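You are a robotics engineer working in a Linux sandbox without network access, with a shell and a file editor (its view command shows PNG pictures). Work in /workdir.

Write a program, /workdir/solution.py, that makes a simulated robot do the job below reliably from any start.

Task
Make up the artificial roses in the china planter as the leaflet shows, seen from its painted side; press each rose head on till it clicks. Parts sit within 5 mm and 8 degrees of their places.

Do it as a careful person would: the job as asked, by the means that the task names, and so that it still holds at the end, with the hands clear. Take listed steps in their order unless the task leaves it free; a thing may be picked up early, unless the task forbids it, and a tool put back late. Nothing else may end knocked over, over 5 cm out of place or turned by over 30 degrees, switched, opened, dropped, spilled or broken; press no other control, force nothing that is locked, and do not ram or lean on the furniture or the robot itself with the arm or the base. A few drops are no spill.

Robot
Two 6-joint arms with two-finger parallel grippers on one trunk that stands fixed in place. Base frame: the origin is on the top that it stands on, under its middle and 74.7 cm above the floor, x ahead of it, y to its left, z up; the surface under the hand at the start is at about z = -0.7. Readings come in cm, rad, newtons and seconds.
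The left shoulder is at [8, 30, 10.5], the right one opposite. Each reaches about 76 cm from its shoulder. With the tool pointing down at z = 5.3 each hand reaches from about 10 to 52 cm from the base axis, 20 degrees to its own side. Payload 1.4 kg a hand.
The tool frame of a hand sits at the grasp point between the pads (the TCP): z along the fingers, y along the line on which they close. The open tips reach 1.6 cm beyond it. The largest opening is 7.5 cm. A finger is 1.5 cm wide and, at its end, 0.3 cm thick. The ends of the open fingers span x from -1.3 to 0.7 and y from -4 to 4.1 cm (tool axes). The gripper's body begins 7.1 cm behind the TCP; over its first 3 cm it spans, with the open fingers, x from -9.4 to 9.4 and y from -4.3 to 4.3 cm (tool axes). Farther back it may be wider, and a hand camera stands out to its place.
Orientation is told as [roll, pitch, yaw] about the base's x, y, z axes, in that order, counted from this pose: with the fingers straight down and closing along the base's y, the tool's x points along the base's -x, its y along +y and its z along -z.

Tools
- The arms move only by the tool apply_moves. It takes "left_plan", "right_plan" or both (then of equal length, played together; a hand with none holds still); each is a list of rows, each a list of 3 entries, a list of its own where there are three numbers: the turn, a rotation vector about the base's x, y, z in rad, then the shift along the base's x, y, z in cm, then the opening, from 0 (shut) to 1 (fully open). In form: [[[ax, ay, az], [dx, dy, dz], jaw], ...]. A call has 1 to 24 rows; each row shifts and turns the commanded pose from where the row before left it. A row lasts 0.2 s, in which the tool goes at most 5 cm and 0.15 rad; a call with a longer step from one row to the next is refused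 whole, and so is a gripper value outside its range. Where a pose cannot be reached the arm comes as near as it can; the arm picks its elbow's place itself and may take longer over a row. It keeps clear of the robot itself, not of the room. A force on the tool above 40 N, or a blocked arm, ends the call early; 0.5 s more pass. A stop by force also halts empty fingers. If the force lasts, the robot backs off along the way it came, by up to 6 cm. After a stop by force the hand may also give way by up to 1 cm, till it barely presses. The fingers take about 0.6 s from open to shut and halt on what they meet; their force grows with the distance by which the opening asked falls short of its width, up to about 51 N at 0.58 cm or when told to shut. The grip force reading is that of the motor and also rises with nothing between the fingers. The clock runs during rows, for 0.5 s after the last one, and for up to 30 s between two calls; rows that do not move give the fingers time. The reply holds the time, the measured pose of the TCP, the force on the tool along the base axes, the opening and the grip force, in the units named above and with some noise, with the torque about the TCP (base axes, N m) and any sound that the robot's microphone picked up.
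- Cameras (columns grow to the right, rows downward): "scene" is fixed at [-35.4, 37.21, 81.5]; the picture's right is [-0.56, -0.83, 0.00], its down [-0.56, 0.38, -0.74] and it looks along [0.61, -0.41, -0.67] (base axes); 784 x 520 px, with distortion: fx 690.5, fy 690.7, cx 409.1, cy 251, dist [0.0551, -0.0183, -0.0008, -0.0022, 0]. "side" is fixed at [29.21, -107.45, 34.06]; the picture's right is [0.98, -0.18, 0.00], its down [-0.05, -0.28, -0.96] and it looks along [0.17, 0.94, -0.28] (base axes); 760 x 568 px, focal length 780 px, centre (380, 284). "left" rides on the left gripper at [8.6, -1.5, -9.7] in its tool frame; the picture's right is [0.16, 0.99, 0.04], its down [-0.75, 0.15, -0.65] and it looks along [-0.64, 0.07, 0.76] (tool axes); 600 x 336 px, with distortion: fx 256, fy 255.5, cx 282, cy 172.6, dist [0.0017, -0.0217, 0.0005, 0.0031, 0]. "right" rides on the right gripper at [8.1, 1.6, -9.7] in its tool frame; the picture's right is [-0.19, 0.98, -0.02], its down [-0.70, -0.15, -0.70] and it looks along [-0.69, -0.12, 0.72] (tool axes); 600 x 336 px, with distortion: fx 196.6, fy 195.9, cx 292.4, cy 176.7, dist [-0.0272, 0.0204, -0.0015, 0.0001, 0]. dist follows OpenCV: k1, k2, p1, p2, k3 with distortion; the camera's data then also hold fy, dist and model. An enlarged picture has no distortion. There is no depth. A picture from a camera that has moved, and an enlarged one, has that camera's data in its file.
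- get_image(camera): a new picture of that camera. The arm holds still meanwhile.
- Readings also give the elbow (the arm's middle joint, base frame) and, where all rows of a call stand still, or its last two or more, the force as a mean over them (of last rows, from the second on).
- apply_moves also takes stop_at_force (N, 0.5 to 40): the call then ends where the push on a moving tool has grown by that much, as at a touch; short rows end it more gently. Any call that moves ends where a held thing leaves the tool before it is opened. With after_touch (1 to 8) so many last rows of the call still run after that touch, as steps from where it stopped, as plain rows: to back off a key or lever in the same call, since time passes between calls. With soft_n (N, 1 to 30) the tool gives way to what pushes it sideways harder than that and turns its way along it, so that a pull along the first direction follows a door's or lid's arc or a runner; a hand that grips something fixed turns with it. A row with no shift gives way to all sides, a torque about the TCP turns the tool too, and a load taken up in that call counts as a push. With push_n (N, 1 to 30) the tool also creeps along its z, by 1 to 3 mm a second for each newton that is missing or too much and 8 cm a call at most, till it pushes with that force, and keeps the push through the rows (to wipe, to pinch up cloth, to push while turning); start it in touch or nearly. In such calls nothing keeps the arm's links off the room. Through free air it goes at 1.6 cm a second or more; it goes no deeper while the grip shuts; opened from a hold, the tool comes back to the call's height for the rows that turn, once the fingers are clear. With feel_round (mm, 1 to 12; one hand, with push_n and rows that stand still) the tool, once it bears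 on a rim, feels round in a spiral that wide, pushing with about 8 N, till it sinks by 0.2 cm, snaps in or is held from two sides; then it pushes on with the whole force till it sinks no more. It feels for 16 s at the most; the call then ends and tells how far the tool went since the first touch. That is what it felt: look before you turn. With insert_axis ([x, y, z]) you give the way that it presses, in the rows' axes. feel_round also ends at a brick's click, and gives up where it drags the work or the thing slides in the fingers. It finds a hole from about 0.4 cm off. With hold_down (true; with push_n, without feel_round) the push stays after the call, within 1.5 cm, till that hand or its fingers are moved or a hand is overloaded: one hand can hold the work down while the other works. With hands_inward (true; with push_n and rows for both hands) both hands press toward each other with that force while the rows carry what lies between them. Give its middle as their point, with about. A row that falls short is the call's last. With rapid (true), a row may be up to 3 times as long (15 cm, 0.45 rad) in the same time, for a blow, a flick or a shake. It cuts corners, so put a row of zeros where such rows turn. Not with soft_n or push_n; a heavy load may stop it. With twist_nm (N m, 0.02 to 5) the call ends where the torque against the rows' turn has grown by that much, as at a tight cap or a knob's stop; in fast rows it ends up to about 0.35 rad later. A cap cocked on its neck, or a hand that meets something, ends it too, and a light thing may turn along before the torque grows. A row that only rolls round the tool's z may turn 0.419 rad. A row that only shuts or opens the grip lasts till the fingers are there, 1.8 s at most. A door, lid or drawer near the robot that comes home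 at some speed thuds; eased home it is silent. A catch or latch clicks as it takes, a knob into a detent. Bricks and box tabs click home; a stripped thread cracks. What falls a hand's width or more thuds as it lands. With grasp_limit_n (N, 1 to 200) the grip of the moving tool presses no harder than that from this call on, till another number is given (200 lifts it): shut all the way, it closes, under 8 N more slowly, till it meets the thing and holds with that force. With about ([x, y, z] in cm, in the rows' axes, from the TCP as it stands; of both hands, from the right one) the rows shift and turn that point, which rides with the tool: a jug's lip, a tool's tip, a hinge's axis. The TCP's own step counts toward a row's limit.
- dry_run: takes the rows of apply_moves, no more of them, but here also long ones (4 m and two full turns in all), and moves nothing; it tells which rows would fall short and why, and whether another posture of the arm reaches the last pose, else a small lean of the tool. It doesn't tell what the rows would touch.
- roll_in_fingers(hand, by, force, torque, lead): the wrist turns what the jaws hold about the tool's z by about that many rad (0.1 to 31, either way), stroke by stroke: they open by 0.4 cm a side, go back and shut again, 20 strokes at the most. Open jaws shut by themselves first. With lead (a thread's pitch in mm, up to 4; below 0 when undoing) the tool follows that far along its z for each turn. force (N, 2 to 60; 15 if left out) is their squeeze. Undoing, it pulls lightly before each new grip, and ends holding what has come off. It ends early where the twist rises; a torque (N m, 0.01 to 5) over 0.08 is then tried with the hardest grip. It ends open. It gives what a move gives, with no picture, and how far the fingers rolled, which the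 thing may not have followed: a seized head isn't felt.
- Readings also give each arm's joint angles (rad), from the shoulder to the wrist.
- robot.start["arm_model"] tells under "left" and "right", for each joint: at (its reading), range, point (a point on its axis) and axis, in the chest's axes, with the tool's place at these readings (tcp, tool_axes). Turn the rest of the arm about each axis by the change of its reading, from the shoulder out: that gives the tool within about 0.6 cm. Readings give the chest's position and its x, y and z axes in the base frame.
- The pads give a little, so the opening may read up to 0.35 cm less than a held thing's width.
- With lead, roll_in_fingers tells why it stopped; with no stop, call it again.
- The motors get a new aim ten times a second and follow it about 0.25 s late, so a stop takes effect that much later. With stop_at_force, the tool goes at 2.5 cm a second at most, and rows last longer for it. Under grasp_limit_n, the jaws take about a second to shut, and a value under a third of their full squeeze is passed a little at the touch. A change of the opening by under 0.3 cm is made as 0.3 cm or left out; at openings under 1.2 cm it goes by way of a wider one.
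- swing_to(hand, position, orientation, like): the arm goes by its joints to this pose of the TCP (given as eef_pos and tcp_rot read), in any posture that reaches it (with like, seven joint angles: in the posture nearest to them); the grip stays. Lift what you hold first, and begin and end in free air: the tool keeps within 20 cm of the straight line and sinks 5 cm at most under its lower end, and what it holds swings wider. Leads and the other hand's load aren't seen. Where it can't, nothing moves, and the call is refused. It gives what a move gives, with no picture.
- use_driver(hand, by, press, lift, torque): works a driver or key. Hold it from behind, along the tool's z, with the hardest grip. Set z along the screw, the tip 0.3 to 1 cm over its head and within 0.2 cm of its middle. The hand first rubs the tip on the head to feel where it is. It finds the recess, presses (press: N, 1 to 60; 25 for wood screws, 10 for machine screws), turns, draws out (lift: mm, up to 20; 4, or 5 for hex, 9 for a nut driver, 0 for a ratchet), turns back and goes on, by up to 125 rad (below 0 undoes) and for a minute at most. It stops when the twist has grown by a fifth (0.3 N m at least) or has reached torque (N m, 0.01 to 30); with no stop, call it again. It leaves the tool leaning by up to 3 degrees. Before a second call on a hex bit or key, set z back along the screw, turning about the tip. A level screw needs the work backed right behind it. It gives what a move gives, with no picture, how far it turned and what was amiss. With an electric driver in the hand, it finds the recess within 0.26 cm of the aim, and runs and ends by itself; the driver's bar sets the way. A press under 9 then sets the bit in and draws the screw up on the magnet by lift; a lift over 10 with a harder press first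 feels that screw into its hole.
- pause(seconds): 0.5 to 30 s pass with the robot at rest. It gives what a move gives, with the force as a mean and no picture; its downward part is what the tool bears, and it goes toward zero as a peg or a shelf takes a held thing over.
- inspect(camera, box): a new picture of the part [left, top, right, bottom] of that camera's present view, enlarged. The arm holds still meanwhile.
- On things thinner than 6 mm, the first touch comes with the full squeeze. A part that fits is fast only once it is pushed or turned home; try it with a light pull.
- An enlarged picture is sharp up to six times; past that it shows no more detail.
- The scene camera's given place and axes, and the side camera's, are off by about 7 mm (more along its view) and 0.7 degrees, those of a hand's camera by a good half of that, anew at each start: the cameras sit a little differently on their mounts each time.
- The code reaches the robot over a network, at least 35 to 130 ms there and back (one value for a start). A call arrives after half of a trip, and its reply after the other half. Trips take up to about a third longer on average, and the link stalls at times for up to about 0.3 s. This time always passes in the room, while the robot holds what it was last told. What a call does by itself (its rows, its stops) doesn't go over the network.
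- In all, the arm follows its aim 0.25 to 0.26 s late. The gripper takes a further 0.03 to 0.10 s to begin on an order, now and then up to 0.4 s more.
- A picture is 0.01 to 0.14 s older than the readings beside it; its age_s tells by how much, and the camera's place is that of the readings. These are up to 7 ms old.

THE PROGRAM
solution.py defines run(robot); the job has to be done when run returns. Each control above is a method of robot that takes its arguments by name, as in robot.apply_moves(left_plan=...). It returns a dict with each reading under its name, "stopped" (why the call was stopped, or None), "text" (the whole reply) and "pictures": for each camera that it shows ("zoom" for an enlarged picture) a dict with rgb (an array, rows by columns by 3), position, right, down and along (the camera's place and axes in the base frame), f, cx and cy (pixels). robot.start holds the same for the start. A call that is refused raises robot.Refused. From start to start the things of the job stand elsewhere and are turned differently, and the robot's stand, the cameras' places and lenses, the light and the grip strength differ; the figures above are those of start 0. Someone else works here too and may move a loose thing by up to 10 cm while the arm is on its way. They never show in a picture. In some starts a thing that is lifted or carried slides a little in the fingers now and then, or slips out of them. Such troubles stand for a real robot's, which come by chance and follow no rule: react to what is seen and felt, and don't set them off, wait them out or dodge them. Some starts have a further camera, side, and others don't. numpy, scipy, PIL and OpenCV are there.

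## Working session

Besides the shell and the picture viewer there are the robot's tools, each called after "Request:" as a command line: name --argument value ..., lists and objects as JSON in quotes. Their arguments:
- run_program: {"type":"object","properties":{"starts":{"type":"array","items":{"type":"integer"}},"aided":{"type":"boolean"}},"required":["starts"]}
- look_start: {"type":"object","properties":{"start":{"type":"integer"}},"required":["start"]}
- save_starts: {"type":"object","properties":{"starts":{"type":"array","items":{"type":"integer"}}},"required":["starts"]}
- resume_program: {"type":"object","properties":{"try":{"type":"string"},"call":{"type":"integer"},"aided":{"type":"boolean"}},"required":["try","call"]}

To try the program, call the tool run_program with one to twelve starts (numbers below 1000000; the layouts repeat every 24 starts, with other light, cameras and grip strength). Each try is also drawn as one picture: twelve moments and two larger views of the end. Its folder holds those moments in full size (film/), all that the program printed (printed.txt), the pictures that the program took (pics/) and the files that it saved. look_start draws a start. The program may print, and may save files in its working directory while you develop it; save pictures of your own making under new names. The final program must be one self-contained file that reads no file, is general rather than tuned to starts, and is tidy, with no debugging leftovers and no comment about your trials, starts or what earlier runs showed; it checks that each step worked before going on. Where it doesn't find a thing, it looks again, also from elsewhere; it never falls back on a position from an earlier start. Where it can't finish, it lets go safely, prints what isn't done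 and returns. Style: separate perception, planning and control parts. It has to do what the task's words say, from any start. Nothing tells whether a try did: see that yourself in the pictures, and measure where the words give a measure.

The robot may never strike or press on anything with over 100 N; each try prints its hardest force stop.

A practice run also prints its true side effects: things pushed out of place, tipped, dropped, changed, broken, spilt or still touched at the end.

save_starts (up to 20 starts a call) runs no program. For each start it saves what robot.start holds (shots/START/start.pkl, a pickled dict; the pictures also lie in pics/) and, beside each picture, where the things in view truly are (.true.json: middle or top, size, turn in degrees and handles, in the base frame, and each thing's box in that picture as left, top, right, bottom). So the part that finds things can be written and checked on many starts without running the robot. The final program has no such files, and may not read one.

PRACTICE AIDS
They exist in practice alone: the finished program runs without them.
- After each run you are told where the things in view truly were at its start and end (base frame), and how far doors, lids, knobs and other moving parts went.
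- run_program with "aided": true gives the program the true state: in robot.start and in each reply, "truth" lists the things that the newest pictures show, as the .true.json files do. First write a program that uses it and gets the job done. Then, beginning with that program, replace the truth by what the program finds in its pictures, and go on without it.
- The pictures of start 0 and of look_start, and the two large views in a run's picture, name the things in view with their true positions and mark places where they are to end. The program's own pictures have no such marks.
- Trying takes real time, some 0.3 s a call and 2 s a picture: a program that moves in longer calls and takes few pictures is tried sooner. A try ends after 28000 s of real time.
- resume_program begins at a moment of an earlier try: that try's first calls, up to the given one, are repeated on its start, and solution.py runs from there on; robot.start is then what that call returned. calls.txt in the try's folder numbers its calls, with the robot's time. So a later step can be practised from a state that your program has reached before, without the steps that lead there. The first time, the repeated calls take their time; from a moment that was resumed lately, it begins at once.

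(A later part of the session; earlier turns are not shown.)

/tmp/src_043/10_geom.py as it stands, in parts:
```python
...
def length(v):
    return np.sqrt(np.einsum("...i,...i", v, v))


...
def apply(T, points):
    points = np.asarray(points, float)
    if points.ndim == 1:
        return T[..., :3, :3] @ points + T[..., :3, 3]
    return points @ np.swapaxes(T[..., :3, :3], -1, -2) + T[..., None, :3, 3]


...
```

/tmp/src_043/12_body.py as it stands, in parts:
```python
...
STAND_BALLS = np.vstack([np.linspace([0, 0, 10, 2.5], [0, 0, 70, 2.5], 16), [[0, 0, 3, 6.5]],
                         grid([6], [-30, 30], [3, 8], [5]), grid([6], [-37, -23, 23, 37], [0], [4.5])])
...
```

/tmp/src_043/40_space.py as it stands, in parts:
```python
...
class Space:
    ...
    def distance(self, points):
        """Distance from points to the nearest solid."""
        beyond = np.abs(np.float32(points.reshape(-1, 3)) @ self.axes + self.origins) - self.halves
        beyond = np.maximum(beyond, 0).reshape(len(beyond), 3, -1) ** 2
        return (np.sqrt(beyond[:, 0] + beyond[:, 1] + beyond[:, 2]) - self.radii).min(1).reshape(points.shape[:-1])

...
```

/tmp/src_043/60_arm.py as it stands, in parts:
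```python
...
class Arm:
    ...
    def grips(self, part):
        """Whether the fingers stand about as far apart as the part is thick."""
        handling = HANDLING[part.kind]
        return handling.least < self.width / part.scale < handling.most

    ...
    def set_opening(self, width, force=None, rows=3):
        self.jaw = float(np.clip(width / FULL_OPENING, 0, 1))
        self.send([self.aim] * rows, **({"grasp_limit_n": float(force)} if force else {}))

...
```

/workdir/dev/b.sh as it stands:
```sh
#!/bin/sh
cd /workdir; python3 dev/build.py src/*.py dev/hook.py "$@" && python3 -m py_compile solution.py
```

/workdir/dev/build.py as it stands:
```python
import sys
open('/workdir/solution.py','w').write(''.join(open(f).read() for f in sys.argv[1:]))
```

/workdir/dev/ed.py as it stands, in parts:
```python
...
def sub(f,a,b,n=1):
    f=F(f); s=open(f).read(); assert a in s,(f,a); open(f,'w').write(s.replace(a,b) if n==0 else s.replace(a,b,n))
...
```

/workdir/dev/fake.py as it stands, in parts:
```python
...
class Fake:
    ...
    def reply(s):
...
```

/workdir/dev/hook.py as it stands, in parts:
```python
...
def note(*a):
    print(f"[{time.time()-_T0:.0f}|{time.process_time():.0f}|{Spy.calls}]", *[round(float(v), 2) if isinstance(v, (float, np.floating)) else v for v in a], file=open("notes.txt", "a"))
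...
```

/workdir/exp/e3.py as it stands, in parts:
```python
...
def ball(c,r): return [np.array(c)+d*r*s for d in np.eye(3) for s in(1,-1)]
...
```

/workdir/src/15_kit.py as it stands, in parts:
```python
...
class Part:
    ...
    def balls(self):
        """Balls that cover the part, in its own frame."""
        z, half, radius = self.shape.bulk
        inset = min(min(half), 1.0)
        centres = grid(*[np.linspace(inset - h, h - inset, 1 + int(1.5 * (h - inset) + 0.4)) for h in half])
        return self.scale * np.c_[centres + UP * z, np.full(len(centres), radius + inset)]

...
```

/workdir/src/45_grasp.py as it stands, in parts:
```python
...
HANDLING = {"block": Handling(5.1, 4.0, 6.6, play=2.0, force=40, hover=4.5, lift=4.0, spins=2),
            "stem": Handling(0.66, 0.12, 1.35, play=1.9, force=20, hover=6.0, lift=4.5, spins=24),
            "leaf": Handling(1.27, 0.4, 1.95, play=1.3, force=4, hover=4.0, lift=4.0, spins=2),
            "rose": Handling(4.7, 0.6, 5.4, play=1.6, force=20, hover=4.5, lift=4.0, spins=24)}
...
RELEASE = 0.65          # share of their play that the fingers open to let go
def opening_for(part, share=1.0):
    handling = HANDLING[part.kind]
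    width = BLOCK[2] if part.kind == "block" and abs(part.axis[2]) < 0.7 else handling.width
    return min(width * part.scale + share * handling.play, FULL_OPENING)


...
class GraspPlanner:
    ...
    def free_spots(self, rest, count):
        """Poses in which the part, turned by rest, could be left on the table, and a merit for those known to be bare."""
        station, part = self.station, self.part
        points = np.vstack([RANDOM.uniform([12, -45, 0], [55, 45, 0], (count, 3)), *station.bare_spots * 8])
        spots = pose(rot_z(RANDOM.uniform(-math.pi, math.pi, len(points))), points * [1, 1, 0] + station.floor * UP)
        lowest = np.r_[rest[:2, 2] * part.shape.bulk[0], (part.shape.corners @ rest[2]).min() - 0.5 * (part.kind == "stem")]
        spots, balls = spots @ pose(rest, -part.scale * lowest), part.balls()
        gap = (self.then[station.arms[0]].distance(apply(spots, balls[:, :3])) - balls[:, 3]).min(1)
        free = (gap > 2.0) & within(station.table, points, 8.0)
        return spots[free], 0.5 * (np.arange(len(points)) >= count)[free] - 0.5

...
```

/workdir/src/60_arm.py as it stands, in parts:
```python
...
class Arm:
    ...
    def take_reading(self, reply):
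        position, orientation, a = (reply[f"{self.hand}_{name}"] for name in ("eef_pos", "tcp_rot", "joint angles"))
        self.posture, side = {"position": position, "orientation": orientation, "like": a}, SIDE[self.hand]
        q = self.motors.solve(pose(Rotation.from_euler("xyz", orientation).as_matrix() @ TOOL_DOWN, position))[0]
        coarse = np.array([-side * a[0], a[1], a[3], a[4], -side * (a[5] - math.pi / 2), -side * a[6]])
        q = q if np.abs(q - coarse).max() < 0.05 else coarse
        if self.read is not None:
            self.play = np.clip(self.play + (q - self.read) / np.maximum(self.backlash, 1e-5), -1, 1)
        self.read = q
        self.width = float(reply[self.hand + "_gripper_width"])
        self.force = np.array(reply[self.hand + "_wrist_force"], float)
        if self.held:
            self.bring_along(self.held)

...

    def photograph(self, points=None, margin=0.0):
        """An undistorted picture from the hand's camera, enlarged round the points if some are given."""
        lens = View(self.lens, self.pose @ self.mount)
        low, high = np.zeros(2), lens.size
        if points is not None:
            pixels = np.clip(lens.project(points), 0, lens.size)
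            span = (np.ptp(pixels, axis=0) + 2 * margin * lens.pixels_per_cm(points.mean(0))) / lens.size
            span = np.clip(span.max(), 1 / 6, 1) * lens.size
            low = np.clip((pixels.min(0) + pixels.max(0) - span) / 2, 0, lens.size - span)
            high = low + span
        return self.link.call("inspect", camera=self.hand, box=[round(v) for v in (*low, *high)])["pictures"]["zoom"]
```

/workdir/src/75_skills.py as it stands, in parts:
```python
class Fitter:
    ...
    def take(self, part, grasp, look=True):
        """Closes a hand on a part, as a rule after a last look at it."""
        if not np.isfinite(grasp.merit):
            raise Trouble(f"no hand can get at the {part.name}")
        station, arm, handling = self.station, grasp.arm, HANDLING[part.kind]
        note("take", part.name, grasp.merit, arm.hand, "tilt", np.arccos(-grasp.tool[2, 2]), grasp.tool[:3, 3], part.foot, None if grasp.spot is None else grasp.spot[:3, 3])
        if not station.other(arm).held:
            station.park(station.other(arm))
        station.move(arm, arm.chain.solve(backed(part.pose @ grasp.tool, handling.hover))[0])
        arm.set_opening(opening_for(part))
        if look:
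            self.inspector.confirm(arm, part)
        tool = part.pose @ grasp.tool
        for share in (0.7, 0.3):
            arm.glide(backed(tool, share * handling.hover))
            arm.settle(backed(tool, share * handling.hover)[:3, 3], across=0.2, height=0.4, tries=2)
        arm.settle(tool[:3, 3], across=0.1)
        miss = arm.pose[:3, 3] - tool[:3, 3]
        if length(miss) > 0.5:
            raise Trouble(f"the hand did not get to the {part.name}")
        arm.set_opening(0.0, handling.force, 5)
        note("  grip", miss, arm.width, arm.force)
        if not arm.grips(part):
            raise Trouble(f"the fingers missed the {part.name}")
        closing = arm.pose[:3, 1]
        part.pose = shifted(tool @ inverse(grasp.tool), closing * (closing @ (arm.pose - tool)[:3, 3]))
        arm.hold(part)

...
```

```bash
cd /workdir && cat src/12_body.py; sed -n 1,140p src/40_space.py
```

```text
# ---- The robot's shape: balls (x, y, z, radius) on its links, and the fingers as wedges ----

UPPER_ARM_BALLS = np.linspace([0, 0, 0, 4.8], [0, 0, 26.4, 4.8], 6)
FOREARM_BALLS = np.linspace([-5.8, 0, 1.4, 4.8], [0, 0, 25.2, 4.5], 6)
WRIST_BALLS = np.array([[-7, 0, 7.4, 5.2], [0, 0, 3.5, 4.0]])
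PALM_BALLS = np.vstack([np.linspace([-4.4, 0, -17, 3.8], [-4.4, 0, -10, 3.8], 3), [[-8.3, 0, -9.8, 2.1]],
                        grid([-8, -4.4, -0.8], [-2.9, 0, 2.9], [-6.9], [2.2])])
FINGER_BALLS = np.array([[0.4, 0.1, 1.3, 0.32], [-0.4, 0.1, 1.3, 0.32], [0.3, 0.2, 0.4, 0.42],
                         [-1.2, 0.2, 0.4, 0.42], [0.1, 0.4, -0.9, 0.6], [-1.2, 0.4, -0.9, 0.6],
                         [-2.4, 0.4, -0.9, 0.6], [-0.1, 0.7, -2.4, 0.85], [-2, 0.7, -2.4, 0.85],
                         [-3.8, 0.7, -2.4, 0.85], [-0.5, 1.3, -4.2, 1.4], [-3, 1.3, -4.2, 1.4],
                         [-5.6, 1.3, -4.4, 1.4], [-1, 1.5, -6, 1.7], [-4.4, 1.5, -6, 1.7], [-8, 1.5, -6, 1.7]])
FINGER_SIDES = [[0, -1, 0, 0.1], [1, 0, 0, 0.85], [-1, 0, 1, 2.4]]         # inside: n . p <= d
FINGER_WEDGES = np.array([FINGER_SIDES + [[0, 0, 1, 1.75], [0, 0, -1, 1.6], [0, 1, 0.19, 0.7]],
                          FINGER_SIDES + [[0, 0, 1, -1.6], [0, 0, -1, 7.0], [0, 1, 0.46, 0.3]]])
MAST = ((5.0, 6.0), (3.9, 9.5), (2.5, 99.0))                                # radius, top
STAND_BALLS = np.vstack([np.linspace([0, 0, 10, 2.5], [0, 0, 70, 2.5], 16), [[0, 0, 3, 6.5]],
                         grid([6], [-30, 30], [3, 8], [5]), grid([6], [-37, -23, 23, 37], [0], [4.5])])


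def arm_balls(links, opening, mount):
    """Centres and radii of the balls that cover an arm; those of the two fingers come last."""
    camera = np.r_[apply(mount, (0, 0, -1.1)), 2.0]
    stalk = np.linspace([0, 0.5 * camera[1], -12.3, 1.2], camera - [1.8, 0, 0.4, 0.8], 4)
    finger = FINGER_BALLS + [0, opening / 2, 0, 0]
    groups = ((1, UPPER_ARM_BALLS), (2, FOREARM_BALLS), (3, WRIST_BALLS),
              (6, np.vstack([PALM_BALLS, camera, stalk, finger, finger * [1, -1, 1, 1]])))
    return (np.concatenate([apply(links[link], balls[:, :3]) for link, balls in groups], -2),
            np.concatenate([balls[:, 3] for _, balls in groups]))


def finger_wedges(tool, opening):
    """Bounding planes of both fingers, in the frame in which the tool's pose is given."""
    wedges = []
    for side in (1, -1):
        normals = (FINGER_WEDGES[..., :3] * [1, side, 1]) @ tool[:3, :3].T
        reach = FINGER_WEDGES[..., 3] + normals @ apply(tool, (0, side * opening / 2, 0))
        wedges.extend(np.concatenate([normals, reach[..., None]], -1))
    return wedges


def solid_wedge(solid, margin=0.0):
    place, half, _ = solid
    normals = np.vstack([place[:3, :3].T, -place[:3, :3].T])
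    return np.c_[normals, np.tile(half, 2) + margin + normals @ place[:3, 3]]


def first_hit(eyes, rays, balls=None, wedges=()):
    """How far each unit ray gets from its eye before it meets a ball or a wedge."""
    eyes, reach = np.atleast_2d(eyes), np.full(len(rays), np.inf)
    if balls is not None and len(balls):
        along = rays @ balls[:, :3].T - (rays * eyes).sum(1, keepdims=True)
        inside = balls[:, 3] ** 2 - cdist(eyes, balls[:, :3], "sqeuclidean") + along ** 2
        entry = along - np.sqrt(np.maximum(inside, 0))
        reach = np.where((inside > 0) & (entry > 1.5), entry, np.inf).min(1)
    for planes in wedges:
        rate = planes[:, :3] @ rays.T + 1e-12
        crossing = (planes[:, 3:] - planes[:, :3] @ eyes.T) / rate
        entry, leave = np.where(rate < 0, crossing, 0).max(0), np.where(rate > 0, crossing, np.inf).min(0)
        reach = np.where(entry < leave, np.minimum(reach, entry), reach)
    return reach


# =============================================================================================
# Planning
# =============================================================================================

FINGER_COUNT = 2 * len(FINGER_BALLS)
LINK_COUNT = len(UPPER_ARM_BALLS) + len(FOREARM_BALLS)
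JOINT_LEVER = np.array([45.0, 40.0, 35.0, 25.0, 20.0, 14.0])     # cm that the hand travels for a rad
TRAVEL_MARGIN = 2.5


class Space:
    """The room that one arm has: solids, a floor, the rest of the robot, and what the hand carries."""

    def __init__(self, arm, solids, floor, others, opening, load=None):
        self.chain, self.mount, self.floor, self.others = arm.chain, arm.mount, floor, others
        self.opening, self.load = opening, np.zeros((0, 4)) if load is None else load
        frames = inverse(np.array([place for place, _, _ in solids]))
        self.axes = np.float32(frames[:, :3, :3].transpose(2, 1, 0).reshape(3, -1))
        self.origins = np.float32(frames[:, :3, 3].T.ravel())
        self.halves = np.float32([half for _, half, _ in solids]).T.ravel()
        self.radii = np.float32([radius for _, _, radius in solids])

    def distance(self, points):
        """Distance from points to the nearest solid."""
        beyond = np.abs(np.float32(points.reshape(-1, 3)) @ self.axes + self.origins) - self.halves
        beyond = np.maximum(beyond, 0).reshape(len(beyond), 3, -1) ** 2
        return (np.sqrt(beyond[:, 0] + beyond[:, 1] + beyond[:, 2]) - self.radii).min(1).reshape(points.shape[:-1])

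    def gaps(self, q):
        """For each posture: the gap round the arm, that under its fingers, and that round its load."""
        links = self.chain.links(q)
        centres, radii = arm_balls(links, self.opening, self.mount)
        gap, height = self.distance(centres) - radii, centres[..., 2] - radii - self.floor
        height[:, :len(UPPER_ARM_BALLS)] = gap[:, :2] = np.inf
        gap = np.minimum(gap, self.robot_gap(centres, radii, LINK_COUNT))
        arm = np.minimum(gap.min(1), height[:, :-FINGER_COUNT].min(1) - BOARD_HEIGHT)
        load = np.full(len(q), np.inf)
        if len(self.load):
            points, radii = apply(links[-1], self.load[:, :3]), self.load[:, 3]
            both = np.concatenate([centres[:, :LINK_COUNT], points], 1)
            own = self.robot_gap(both, np.r_[np.zeros(LINK_COUNT), radii], LINK_COUNT)[:, LINK_COUNT:]
            above = points[..., 2] - self.floor - BOARD_HEIGHT
            load = np.minimum(np.minimum(self.distance(points), above) - radii, own).min(1)
        return arm, height[:, -FINGER_COUNT:].min(1), load

    def robot_gap(self, centres, radii, first):
        """Gap to the mast and the other arm and, from ball number first on, to this arm's foot and upper arm."""
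        out, up = length(centres[..., :2]), centres[..., 2]
        gap = np.min([np.hypot(np.maximum(out - radius, 0), np.maximum(up - top, 0)) for radius, top in MAST], axis=0)
        if len(self.others):
            apart = cdist(centres.reshape(-1, 3), self.others[:, :3]) - self.others[:, 3] - 1.0
            gap = np.minimum(gap, apart.min(1).reshape(gap.shape))
        hand = centres[:, first:]
        foot = length(np.maximum(np.abs(hand - self.chain.foot * [1, 1, 0]) - [2.2, 9.0, 3.5], 0)) - 3.0
        shoulder, bone = centres[:, :1], centres[:, len(UPPER_ARM_BALLS) - 1, None] - centres[:, :1]
        along = np.clip(((hand - shoulder) * bone).sum(-1, keepdims=True) / UPPER_ARM ** 2, 0, 1)
        gap[:, first:] = np.minimum(gap[:, first:], np.minimum(foot, length(hand - shoulder - along * bone) - 4.6))
        return gap - radii

    def clearance(self, q):
        arm, under, load = self.gaps(np.atleast_2d(q))
        return np.min([arm, under - BOARD_HEIGHT, load], axis=0)


def travel(a, b):
    return length((a - b) * JOINT_LEVER)


def plan_path(space, start, goal):
    """Joint waypoints from start to goal that keep clear, or None. The margin tapers off at tight ends."""
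    ends = np.array([start, goal])
    tools, tight = space.chain.forward(ends), np.minimum(space.clearance(ends), TRAVEL_MARGIN)

    def fits(q):
        away = np.stack([travel(q, start), travel(q, goal)], 1)
        needed = np.minimum((tight - 0.25 + 0.13 * np.maximum(away - 2, 0)).min(1), TRAVEL_MARGIN)
        return (space.clearance(q) >= needed) & (space.chain.is_usual(q, -0.05) | (away.min(1) < 5))

    def passes(a, b):
        q = np.linspace(a, b, 3 + int(travel(a, b) / 1.5))
        return fits(q[2::5]).all() and fits(q).all()

    if passes(start, goal):
        return [goal]
    nodes, verdicts = ends, {}
    for count in (12, 40, 120):
        shifts = RANDOM.normal([0, 0, 7], [5, 5, 5], (count, 2, 3)) * RANDOM.uniform(0.3, 1.5, (count, 2, 1))
        raised = space.chain.solve(shifted(tools, shifts))[0].reshape(-1, 6)
        between = start + RANDOM.uniform(-0.1, 1.1, (2 * count, 1)) * (goal - start)
        between += RANDOM.normal([0, -0.45, 0, 0, 0, 0], [0.15, 0.35, 0.3, 0.3, 0.2, 0.2], between.shape)
        fresh = np.clip(np.vstack([raised, between]), space.chain.low + 0.1, space.chain.high - 0.06)
        fresh = fresh[space.chain.is_usual(fresh, 0.05)]
        nodes = np.vstack([nodes, fresh[fits(fresh)]])
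        costs = travel(nodes[:, None], nodes[None]) + 10.0
        for (i, j), good in verdicts.items():
            costs[i, j] = costs[j, i] = costs[i, j] * good
        for _ in range(100 + 2 * count):
            before, route = dijkstra(costs, indices=0, return_predecessors=True)[1], [1]
            if before[1] < 0:
                break
            while route[0] != 0:
                route.insert(0, before[route[0]])
            for i, j in zip(route, route[1:]):
                if (i, j) not in verdicts:
                    verdicts[i, j] = passes(nodes[i], nodes[j])
                if not verdicts[i, j]:
                    costs[i, j] = costs[j, i] = 0
                    break
            else:
                return list(nodes[route[1:]])
    return None


def postures_facing(arm, eyes, points, opening, share=1.0, sway=0.45):
    """Random postures with the camera at the eyes and the points in its picture, clear of the fingers."""
    toward = points.mean(0) - eyes
    count, axis = len(eyes), arm.mount[:3, 2]
    tilt = np.arctan2(length(toward[:, :2]), -toward[:, 2]) - math.atan2(-axis[0], axis[2])
    R = tool_rotation(bearing(toward) + RANDOM.normal(0, sway, count), tilt + RANDOM.uniform(-0.25, 0.6, count))
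    R = R @ rot_z(RANDOM.normal(0, 0.6 * sway, count))
    tools = pose(R, eyes - R @ arm.mount[:3, 3])
    q, room = arm.chain.solve(tools)
    kept = np.flatnonzero((room > 0.08) & (np.abs(q[:, 4]) < 1.0))
    local = apply(inverse(tools[kept]), points).reshape(-1, 3)
    lens = View(arm.lens, arm.mount, None, PALM_BALLS, finger_wedges(np.eye(4), opening))
    kept = kept[lens.shows(local, 12).reshape(len(kept), len(points)).mean(1) >= share]
    return kept, q[kept]


def plan_calibration(space, arm, sheet, count):
    """Postures that show the leaflet and tell the most about the arm's errors, in a short tour."""
    points = apply(sheet, SHEET_POINTS)
    eyes = RANDOM.uniform([5, -15, space.floor + 3], [45, 50, 60], (6000, 3)) * [1, SIDE[arm.hand], 1]
    eyes = eyes[angle_between(points.mean(0) - eyes, sheet[:3, 2]) < 0.95]
    q = postures_facing(arm, eyes, points, space.opening, 0.75, 0.8)[1][:600]
    q = q[space.clearance(q) > TRAVEL_MARGIN]
    effects = []
    for posture in q:
```

```bash
cd /workdir && cat dev/ed.py && python3 - <<'E'
exec(open('dev/ed.py').read())
sub('45',"""        gap = (self.then[station.arms[0]].distance(apply(spots, balls[:, :3])) - balls[:, 3]).min(1)
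""","""        centres = apply(spots, balls[:, :3])
        to_robot = (length(centres[..., None, :] - STAND_BALLS[:, :3]) - STAND_BALLS[:, 3]).min(-1)
        gap = (np.minimum(self.then[station.arms[0]].distance(centres), to_robot - 2.0) - balls[:, 3]).min(1)
""")
sub('60',"""        self.width = float(reply[self.hand + "_gripper_width"])
""","""        self.width, self.squeeze = (float(reply[f"{self.hand}_{name}"]) for name in ("gripper_width", "finger_force"))
""")
sub('60',"""    def photograph(self,""","""    def close_on(self, part):
        \"\"\"Shuts the fingers on a part, and anew if they come to squeeze it far harder than they were asked to.\"\"\"
        force = HANDLING[part.kind].force
        self.set_opening(0.0, force, 5)
        for _ in range(5):
            if self.squeeze > 3 * force and self.grips(part):
                self.set_opening(opening_for(part, RELEASE))
                self.set_opening(0.0, force, 5)

    def photograph(self,""")
sub('75',"""        arm.set_opening(0.0, handling.force, 5)
        note("  grip", miss, arm.width, arm.force)""","""        arm.close_on(part)
        note("  grip", miss, arm.width, arm.force, arm.squeeze)""")
E
cat exp/roll.py; cat dev/hook.py
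```

```text
import glob
def F(k): return glob.glob(f'/workdir/src/{k}*.py')[0] if k[0].isdigit() else k
def sub(f,a,b,n=1):
    f=F(f); s=open(f).read(); assert a in s,(f,a); open(f,'w').write(s.replace(a,b) if n==0 else s.replace(a,b,n))
def between(f,a,b,new):
    f=F(f); s=open(f).read(); i=s.index(a); j=s.index(b,i+1) if b else len(s); open(f,'w').write(s[:i]+new+s[j:])
RESUME = ("043_start170", 186, 1)
_assemble0 = Job.assemble
def _assemble(job):
    step = job.steps[0]; block = step.part; F = job.fitter
    job.station.bare_spots += list(block.at(grid(HOLES[1:4], [0], [0])))
    P = GraspPlanner(job.station, step)
    grasps = (P.spins @ P.grips[:, None]).reshape(-1, 4, 4); spots, w = P.free_spots(rot_x(1.1), 1200); best = Grasp()
    for arm, space in P.now.items():
        t = pick_comfort(space, block, block.pose @ grasps) + np.repeat(P.merit, 2) + pick_comfort(space, block, spots[:, None] @ grasps) + w[:, None]
        i, j = np.unravel_index(t.argmax(), t.shape)
        if t.max() > best.merit: best = Grasp(t.max(), arm, grasps[j], spots[i])
    F.take(block, best); F.lift(best.arm, 4); F.set_down(best.arm, best.spot); best.arm.reserved = []
    job.station.park(best.arm)
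    block.pose = pose(rot_z(bearing(block.pose[:3, 0]) + 0.2), np.r_[block.middle[:2] + 3, job.station.floor]); note("INJECTED")
    job.recover(step, 1)
    _assemble0(job)
Job.assemble = lambda job: (setattr(job, "busy_with", job.steps[0].part), _assemble(job))


import weakref, resource, pickle, time, io, traceback
np.set_printoptions(precision=2, suppress=True, linewidth=220)
_T0 = time.time(); TRUTH = []; _PICS = {}
def note(*a):
    print(f"[{time.time()-_T0:.0f}|{time.process_time():.0f}|{Spy.calls}]", *[round(float(v), 2) if isinstance(v, (float, np.floating)) else v for v in a], file=open("notes.txt", "a"))
DRIFT = {}
def note_drift(seen, drifts, pivot):
    for row in seen:
        for p, d in zip(row, drifts):
            if p: DRIFT[p.view.camera.tobytes()] = d
class Spy:
    calls = 0
    def __init__(s, r): s.r = r; s.start = r.start; s.Refused = r.Refused; s.eat("start", {}, r.start)
    def eat(s, name, k, reply):
        with open("calls.pkl", "ab") as f: pickle.dump((Spy.calls, name, k, {a: b for a, b in reply.items() if a not in ("pictures", "text")}), f)
        reply.pop("truth", None)
        for p in (reply.get("pictures") or {}).values():
            if name == "inspect": p["rgb"] = np.ascontiguousarray(p["rgb"]); _PICS[id(p["rgb"])] = Spy.calls, weakref.finalize(p["rgb"], _PICS.pop, id(p["rgb"]), None)
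        if reply.get("stopped") or reply.get("heard"): note("  !!", name, reply.get("stopped"), reply.get("heard"))
    def __getattr__(s, name):
        def call(**k):
            Spy.calls += 1; reply = getattr(s.r, name)(**k); s.eat(name, k, reply); return reply
        return call
class _P(pickle.Pickler):
    def persistent_id(s, o):
        if isinstance(o, Spy): return ("robot", 0)
        if isinstance(o, type) and globals().get(o.__name__) is o: return ("class", o.__name__)
        if isinstance(o, Shape): return ("shape", next(n for n, x in SHAPES.items() if x is o))
        if isinstance(o, np.ndarray) and o.ndim == 3 and o.dtype == np.uint8: return ("pic", (_PICS[id(o)][0] if id(o) in _PICS else -1, o.shape))
@functools.cache
def _files(folder):
    import glob
    files = sorted(glob.glob(folder + "/pics/*_zoom.png"), key=lambda f: int(f.split("/")[-1].split("_")[0]))
    calls = [r[0] for r in _records(folder + "/calls.pkl") if r[1] == "inspect"]
    return dict(zip(calls[::-1], files[::-1]))
def _load(data, folder, robot=None):
    class U(pickle.Unpickler):
        def persistent_load(s, p):
            if p[0] == "pic":
                im = cv2.imread(_files(folder)[p[1][0]]) if p[1][0] >= 0 else None
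                return np.zeros(p[1][1], np.uint8) if im is None else np.ascontiguousarray(im[..., ::-1])
            return robot if p[0] == "robot" else globals()[p[1]] if p[0] == "class" else SHAPES[p[1]]
    import zlib
    return U(io.BytesIO(zlib.decompress(data))).load()
def _records(path):
    with open(path, "rb") as f:
        while True:
            try: yield pickle.load(f)
            except (EOFError, pickle.UnpicklingError): return
def _snap(cls, name):
    plain = getattr(cls, name)
    def wrapped(*a, **k):
        import zlib
        b = io.BytesIO(); _P(b).dump(a)
        with open("snaps.pkl", "ab") as f: pickle.dump((Spy.calls, name, zlib.compress(b.getvalue(), 1)), f)
        return plain(*a, **k)
    setattr(cls, name, wrapped)
def true_part(t):
    n = t["name"].replace("china ", "").replace("stem block", "block").replace("flower ", "").replace(" pair", "").replace(" head", "")
    if n not in SHAPES: return None
    sh = SHAPES[n]; ext = np.ptp(sh.corners, axis=0)
    sc = t["size"][2] / (2 * sh.bulk[0]) if "stem" in n else max(t["size"][:2]) / {"planter": 26.5, "block": 25.1, "leaf": 11.1}.get(n, 4.7)
    R = rot_z(np.radians(t["yaw"] + 90 * (n == "leaf")))
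    p = Part(n, pose(R, np.array(t["centre"]) - UP * t["size"][2] / 2), sc); p.t = t; return p
RESUME = None
KIT = ("planter", "block", *STEM_ROW, "leaf", *[c + " rose" for c in ROSE_COLOURS])
_run = run
def run(robot):
    for c, n in ((Inspector, "fit"), (Inspector, "fit_joint"), (Job, "take_step"), (Job, "fetch"), (Survey, "find_kit"), (Survey, "find"), (Fitter, "carry"), (Job, "finish")): _snap(c, n)
    robot = Spy(robot)
    try:
        if RESUME:
            folder = "/workdir/runs/" + RESUME[0]
            job = _load([r for r in _records(folder + "/snaps.pkl") if r[0] == RESUME[1] and r[1] in ("take_step", "finish", "fetch")][0][2], folder, robot)[0]
            job.steps = job.steps[:RESUME[2]]
            try: job.assemble(); job.review()
            except Trouble as t: print("gave up", t)
            job.finish()
        else: _run(robot)
    except Exception:
        note(traceback.format_exc()); print(traceback.format_exc()[-700:])
    note("END", resource.getrusage(resource.RUSAGE_SELF).ru_maxrss // 1024, "MB")
```

```bash
cd /workdir && sed -i 's/rot_x(1.1)/rot_x(1.25)/' exp/roll.py && dev/b.sh exp/roll.py
```

```text
(no output)
```

Request:
resume_program --try "043_start170" --call 186 --aided true

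```text
start 170: the program ran to its end; ended at 326 s after 2 calls; force stops 0; side effects: none; picture: runs/052_start170/film.png
truly, at the start (base frame, cm): china planter middle [36.4, -1.9, 2.6], turned -97.0 degrees; stem block middle [20.1, -16.9, 2.7], turned -118.0 degrees; short flower stem middle [43.2, 9.7, 5.9], turned -90.0 degrees; medium flower stem middle [43.2, 21.5, 7.5], turned -90.0 degrees; leaf pair middle [48.6, 8.9, 0.7], turned -15.0 degrees; long flower stem middle [42.9, 25.4, 9.1], turned -90.0 degrees; leaf pair middle [18.4, 14.2, 0.7], turned -142.0 degrees; medium flower stem middle [43.2, 13.6, 7.5], turned -90.0 degrees; leaf pair middle [26.0, 36.9, 0.7], turned -82.0 degrees; short flower stem middle [43.2, 17.5, 5.9], turned -90.0 degrees; blue rose head middle [39.5, -49.5, 2.4], turned -38.0 degrees; yellow rose head middle [15.3, -36.6, 1.5], turned -121.0 degrees; white rose head middle [44.7, -28.2, 1.5], turned -9.0 degrees; red rose head middle [34.7, -35.7, 2.4], turned -149.0 degrees; pink rose head middle [46.7, -59.8, 1.5], turned -97.0 degrees; rose planter leaflet middle [64.1, -8.9, 13.6], turned -91.0 degrees
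truly, at the end (base frame, cm): china planter middle [36.4, -1.9, 2.6], turned -97.0 degrees; stem block middle [20.1, -16.9, 2.7], turned -118.0 degrees; short flower stem middle [43.2, 9.7, 5.9], turned -90.0 degrees; medium flower stem middle [43.2, 21.5, 7.5], turned -90.0 degrees; leaf pair middle [48.6, 8.9, 0.7], turned -15.0 degrees; long flower stem middle [42.9, 25.4, 9.1], turned -90.0 degrees; leaf pair middle [18.4, 14.2, 0.7], turned -142.0 degrees; medium flower stem middle [43.2, 13.6, 7.5], turned -90.0 degrees; leaf pair middle [26.0, 36.9, 0.7], turned -82.0 degrees; short flower stem middle [43.2, 17.5, 5.9], turned -90.0 degrees; blue rose head middle [39.5, -49.5, 2.4], turned -38.0 degrees; yellow rose head middle [15.3, -36.6, 1.5], turned -121.0 degrees; white rose head middle [44.7, -28.2, 1.5], turned -9.0 degrees; red rose head middle [34.7, -35.7, 2.4], turned -149.0 degrees; pink rose head middle [46.7, -59.8, 1.5], turned -97.0 degrees
gave up no hand can get at the block
Not done: the block is not in its place
```

```bash
cd /workdir && cat runs/052_start170/notes.txt | tail -50 | cut -c1-170
```

```text
[9|4|2] END 362 MB
```

```bash
cd /workdir && sed -i 's/rot_x(1.25), 1200/rot_x(1.05), 3000/' exp/roll.py && dev/b.sh exp/roll.py
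```

```text
(no output)
```

Request:
resume_program --try "043_start170" --call 186 --aided true

```text
start 170: the program ran to its end; ended at 595 s after 135 calls; force stops 0; side effects: none; picture: runs/053_start170/film.png
truly, at the start (base frame, cm): china planter middle [36.4, -1.9, 2.6], turned -97.0 degrees; stem block middle [20.1, -16.9, 2.7], turned -118.0 degrees; short flower stem middle [43.2, 9.7, 5.9], turned -90.0 degrees; medium flower stem middle [43.2, 21.5, 7.5], turned -90.0 degrees; leaf pair middle [48.6, 8.9, 0.7], turned -15.0 degrees; long flower stem middle [42.9, 25.4, 9.1], turned -90.0 degrees; leaf pair middle [18.4, 14.2, 0.7], turned -142.0 degrees; medium flower stem middle [43.2, 13.6, 7.5], turned -90.0 degrees; leaf pair middle [26.0, 36.9, 0.7], turned -82.0 degrees; short flower stem middle [43.2, 17.5, 5.9], turned -90.0 degrees; blue rose head middle [39.5, -49.5, 2.4], turned -38.0 degrees; yellow rose head middle [15.3, -36.6, 1.5], turned -121.0 degrees; white rose head middle [44.7, -28.2, 1.5], turned -9.0 degrees; red rose head middle [34.7, -35.7, 2.4], turned -149.0 degrees; pink rose head middle [46.7, -59.8, 1.5], turned -97.0 degrees; rose planter leaflet middle [64.1, -8.9, 13.6], turned -91.0 degrees
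truly, at the end (base frame, cm):
```

```bash
cd /workdir && cat runs/053_start170/notes.txt | tail -50 | cut -c1-170
```

```text
[8|7|0] take block -1.7 left tilt 0.45 [0.   0.   5.42] [ 19.85 -16.89   0.28] [53.29 40.35  2.34]
[18|9|5]   place block 1.65 [0.97] 0.95 [ 19.91 -16.86   0.24] [-0.01  0.    1.  ]
[18|9|5]   confirm [0.06 0.04 0.02]
[25|9|13]   grip [-0.  0. -0.] 4.83 [ 0.5  1.7 -0.4] 33.4
[28|9|15]   carry -0.87 [ 0.58  0.4   2.18 -0.38  0.65 -0.9 ]
[55|9|29] INJECTED
[64|12|35]   place block 1.38 [0.33 0.33] 0.92 [50.22 41.2  -0.52] [ 0. -0.  1.]
[90|14|58] block [0.8, 0.62, 0.59] [1.37, 1.07, 1.06]
[91|15|58] block [0.83, 0.65, 0.62] [1.72, 1.43, 1.2]
[100|18|62]   place block 1.97 [0.98 0.85] 0.84 [48.51 43.57  2.66] [ 0.79 -0.61  0.01]
[109|22|66]   place planter 2.04 [0.97 0.92] 0.88 [36.26 -1.95  0.03] [-0. -0.  1.]
[114|26|66] take block -2.7 left tilt 1.57 [0.   2.08 2.88] [48.51 43.57  2.66] [ 17.09 -12.79   1.31]
[121|27|69]   place block 1.75 [0.91] 0.9 [48.47 43.51  2.66] [ 0.8  -0.6   0.01]
[121|27|69]   confirm [ 0.05 -0.01 -0.01]
[126|27|75]   grip [-0.04  0.04 -0.05] 5.78 [-0.3 -0.4  0.7] 33.5
[131|27|77]   carry -1.23 [-1.11  0.27  2.51 -0.75  0.3  -1.33]
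[169|30|96]   place block 1.62 [0.98 0.97] 0.93 [ 16.36 -13.44   0.08] [-0.01 -0.    1.  ]
[169|30|96] take block -0.83 right tilt 0.15 [0.   0.   5.44] [ 16.36 -13.44   0.08] None
[179|31|102]   place block 1.75 [0.96] 0.93 [ 16.52 -13.41   0.09] [-0.  0.  1.]
[179|31|102]   confirm [-0.17  0.05  0.02]
[184|31|108]   grip [ 0.05 -0.    0.04] 4.85 [ 0.2 -0.9 -0.2] 32.9
[188|31|110]   carry -0.52 [ 0.8   0.57  1.29  1.18 -0.1  -0.64]
[207|35|114]   joint 1 [0.95 0.94 0.93 0.85] [0.94, 0.97] rel [0.28 0.78 4.86] tilt [-0.3  -0.04] [-0. -0.] twist -0.01 slip [-0.1  -0.01  0.  ] cross 0.96
[217|35|118]   dip [-0.04 -0.05  0.02] [0.1 1.3 0.2]
[221|35|120]   block [-0.01  0.36 -0.18] [-0.4  1.  -1.4]
[225|35|122]   block [0.07 0.45 0.09] [ 0.4  0.9 -1.3]
[228|35|123]   block [0.16 0.04 0.12] [ 0.3 -1.1 -1. ]
[233|35|124]   block [0.38 0.03 0.05] [-0.4 -0.1 -1.4]
[236|35|125]   block [0.13 0.13 0.01] [0.2 0.3 0.7]
[238|35|126]   block [-0.09  0.11  0.09] [-0.2  0.  -0.4]
[240|35|127]   down 0.58 [0.8 1.9 5.4]
[241|35|128]   down 0.49 [0.6 0.7 8.6]
[248|35|133]   place block 1.48 [0.96 0.95] 0.92 [36.18 -1.79  1.25] [-0.01  0.    1.  ]
[248|35|133] check block offset 0.18 high 0.05 twist 0.0 True
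[253|35|135] END 742 MB
```

View /workdir/runs/053_start170/film.png

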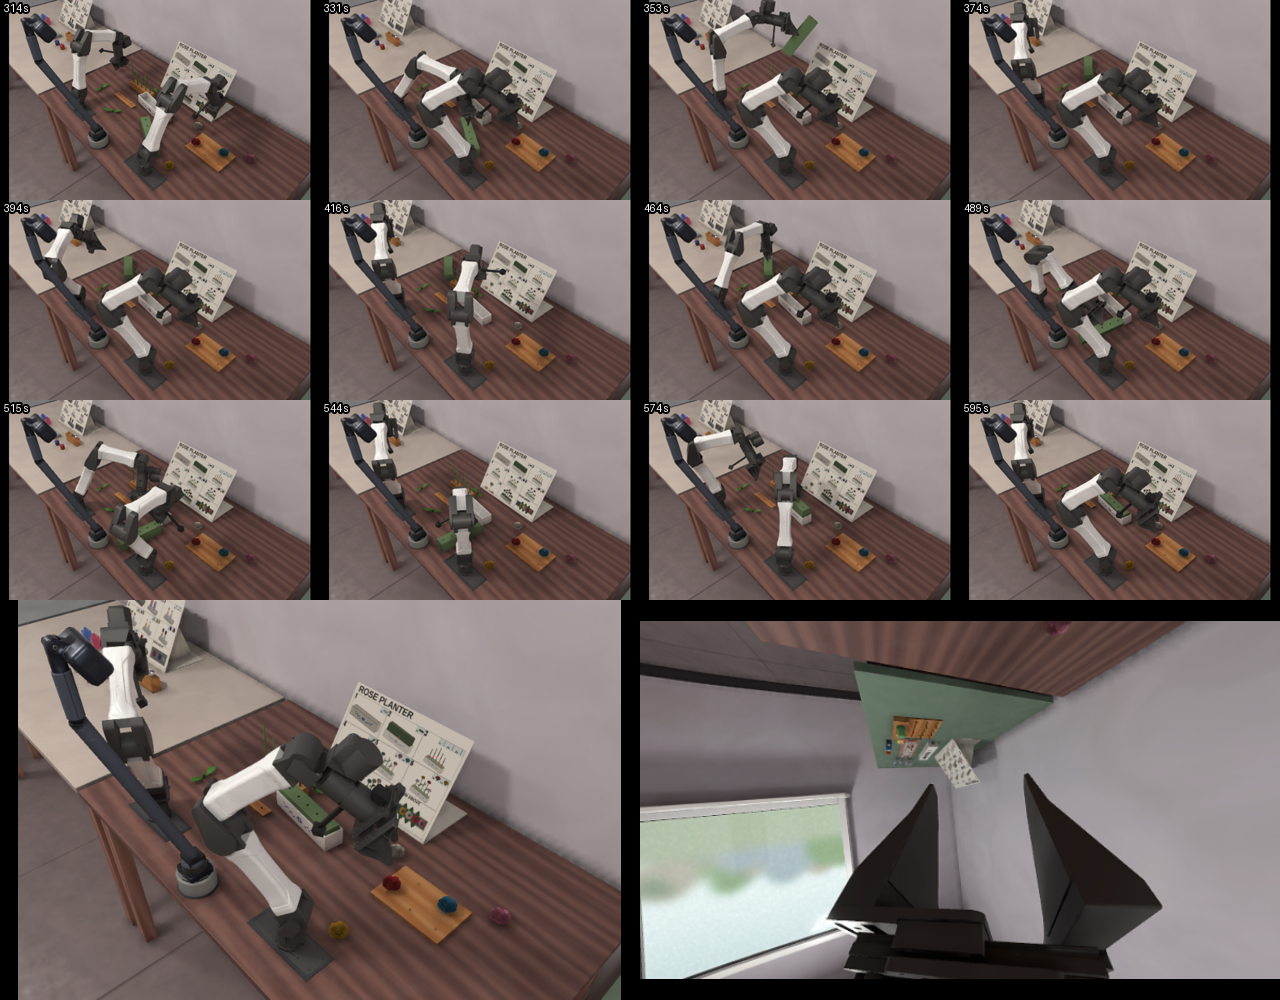

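```bash
cd /workdir && python3 - <<'E'
exec(open('dev/ed.py').read())
sub('45',"""        to_robot = (length(centres[..., None, :] - STAND_BALLS[:, :3]) - STAND_BALLS[:, 3]).min(-1)
        gap = (np.minimum(self.then[station.arms[0]].distance(centres), to_robot - 2.0) - balls[:, 3]).min(1)
""","""        to_robot = np.min([length(centres - ball[:3]) - ball[3] for ball in STAND_BALLS], axis=0)
        gap = (np.minimum(self.then[station.arms[0]].distance(centres), to_robot - 2.0) - balls[:, 3]).min(1)
""")
E
dev/b.sh && cat dev/sum.py && df -h /workdir | tail -1 && du -sh runs
```

```text
import sys,glob,re,collections
for run in sorted(glob.glob('/workdir/runs/'+sys.argv[1]+'_start*')):
    L=open(run+'/notes.txt').read().split('\n'); c=lambda l:re.match(r'\[\d+\|\d+\|(\d+)',l)[1]
    T=collections.OrderedDict()
    for l in L:
        m=re.search(r'(TROUBLE |skipped |!! apply_moves )(.*)',l)
        if m and 'None snap' not in l: T.setdefault(m[2].replace('the ','').replace('None ','')[:60],[]).append(c(l))
    miss=collections.Counter(); kind=''
    for l in L:
        m=re.search(r'\] take (?:\w+ )?(stem|leaf|rose|block)',l)
        if m: kind=m[1]; miss['takes']+=1
        if 'MISS' in l: miss[kind]+=1
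    print(run.split('_')[-1],dict(miss),L[-2][:40]); [print('    ',k,','.join(v[:6])) for k,v in T.items()]
/dev/vda        252G   15G   67G  19% /
14G	runs
```

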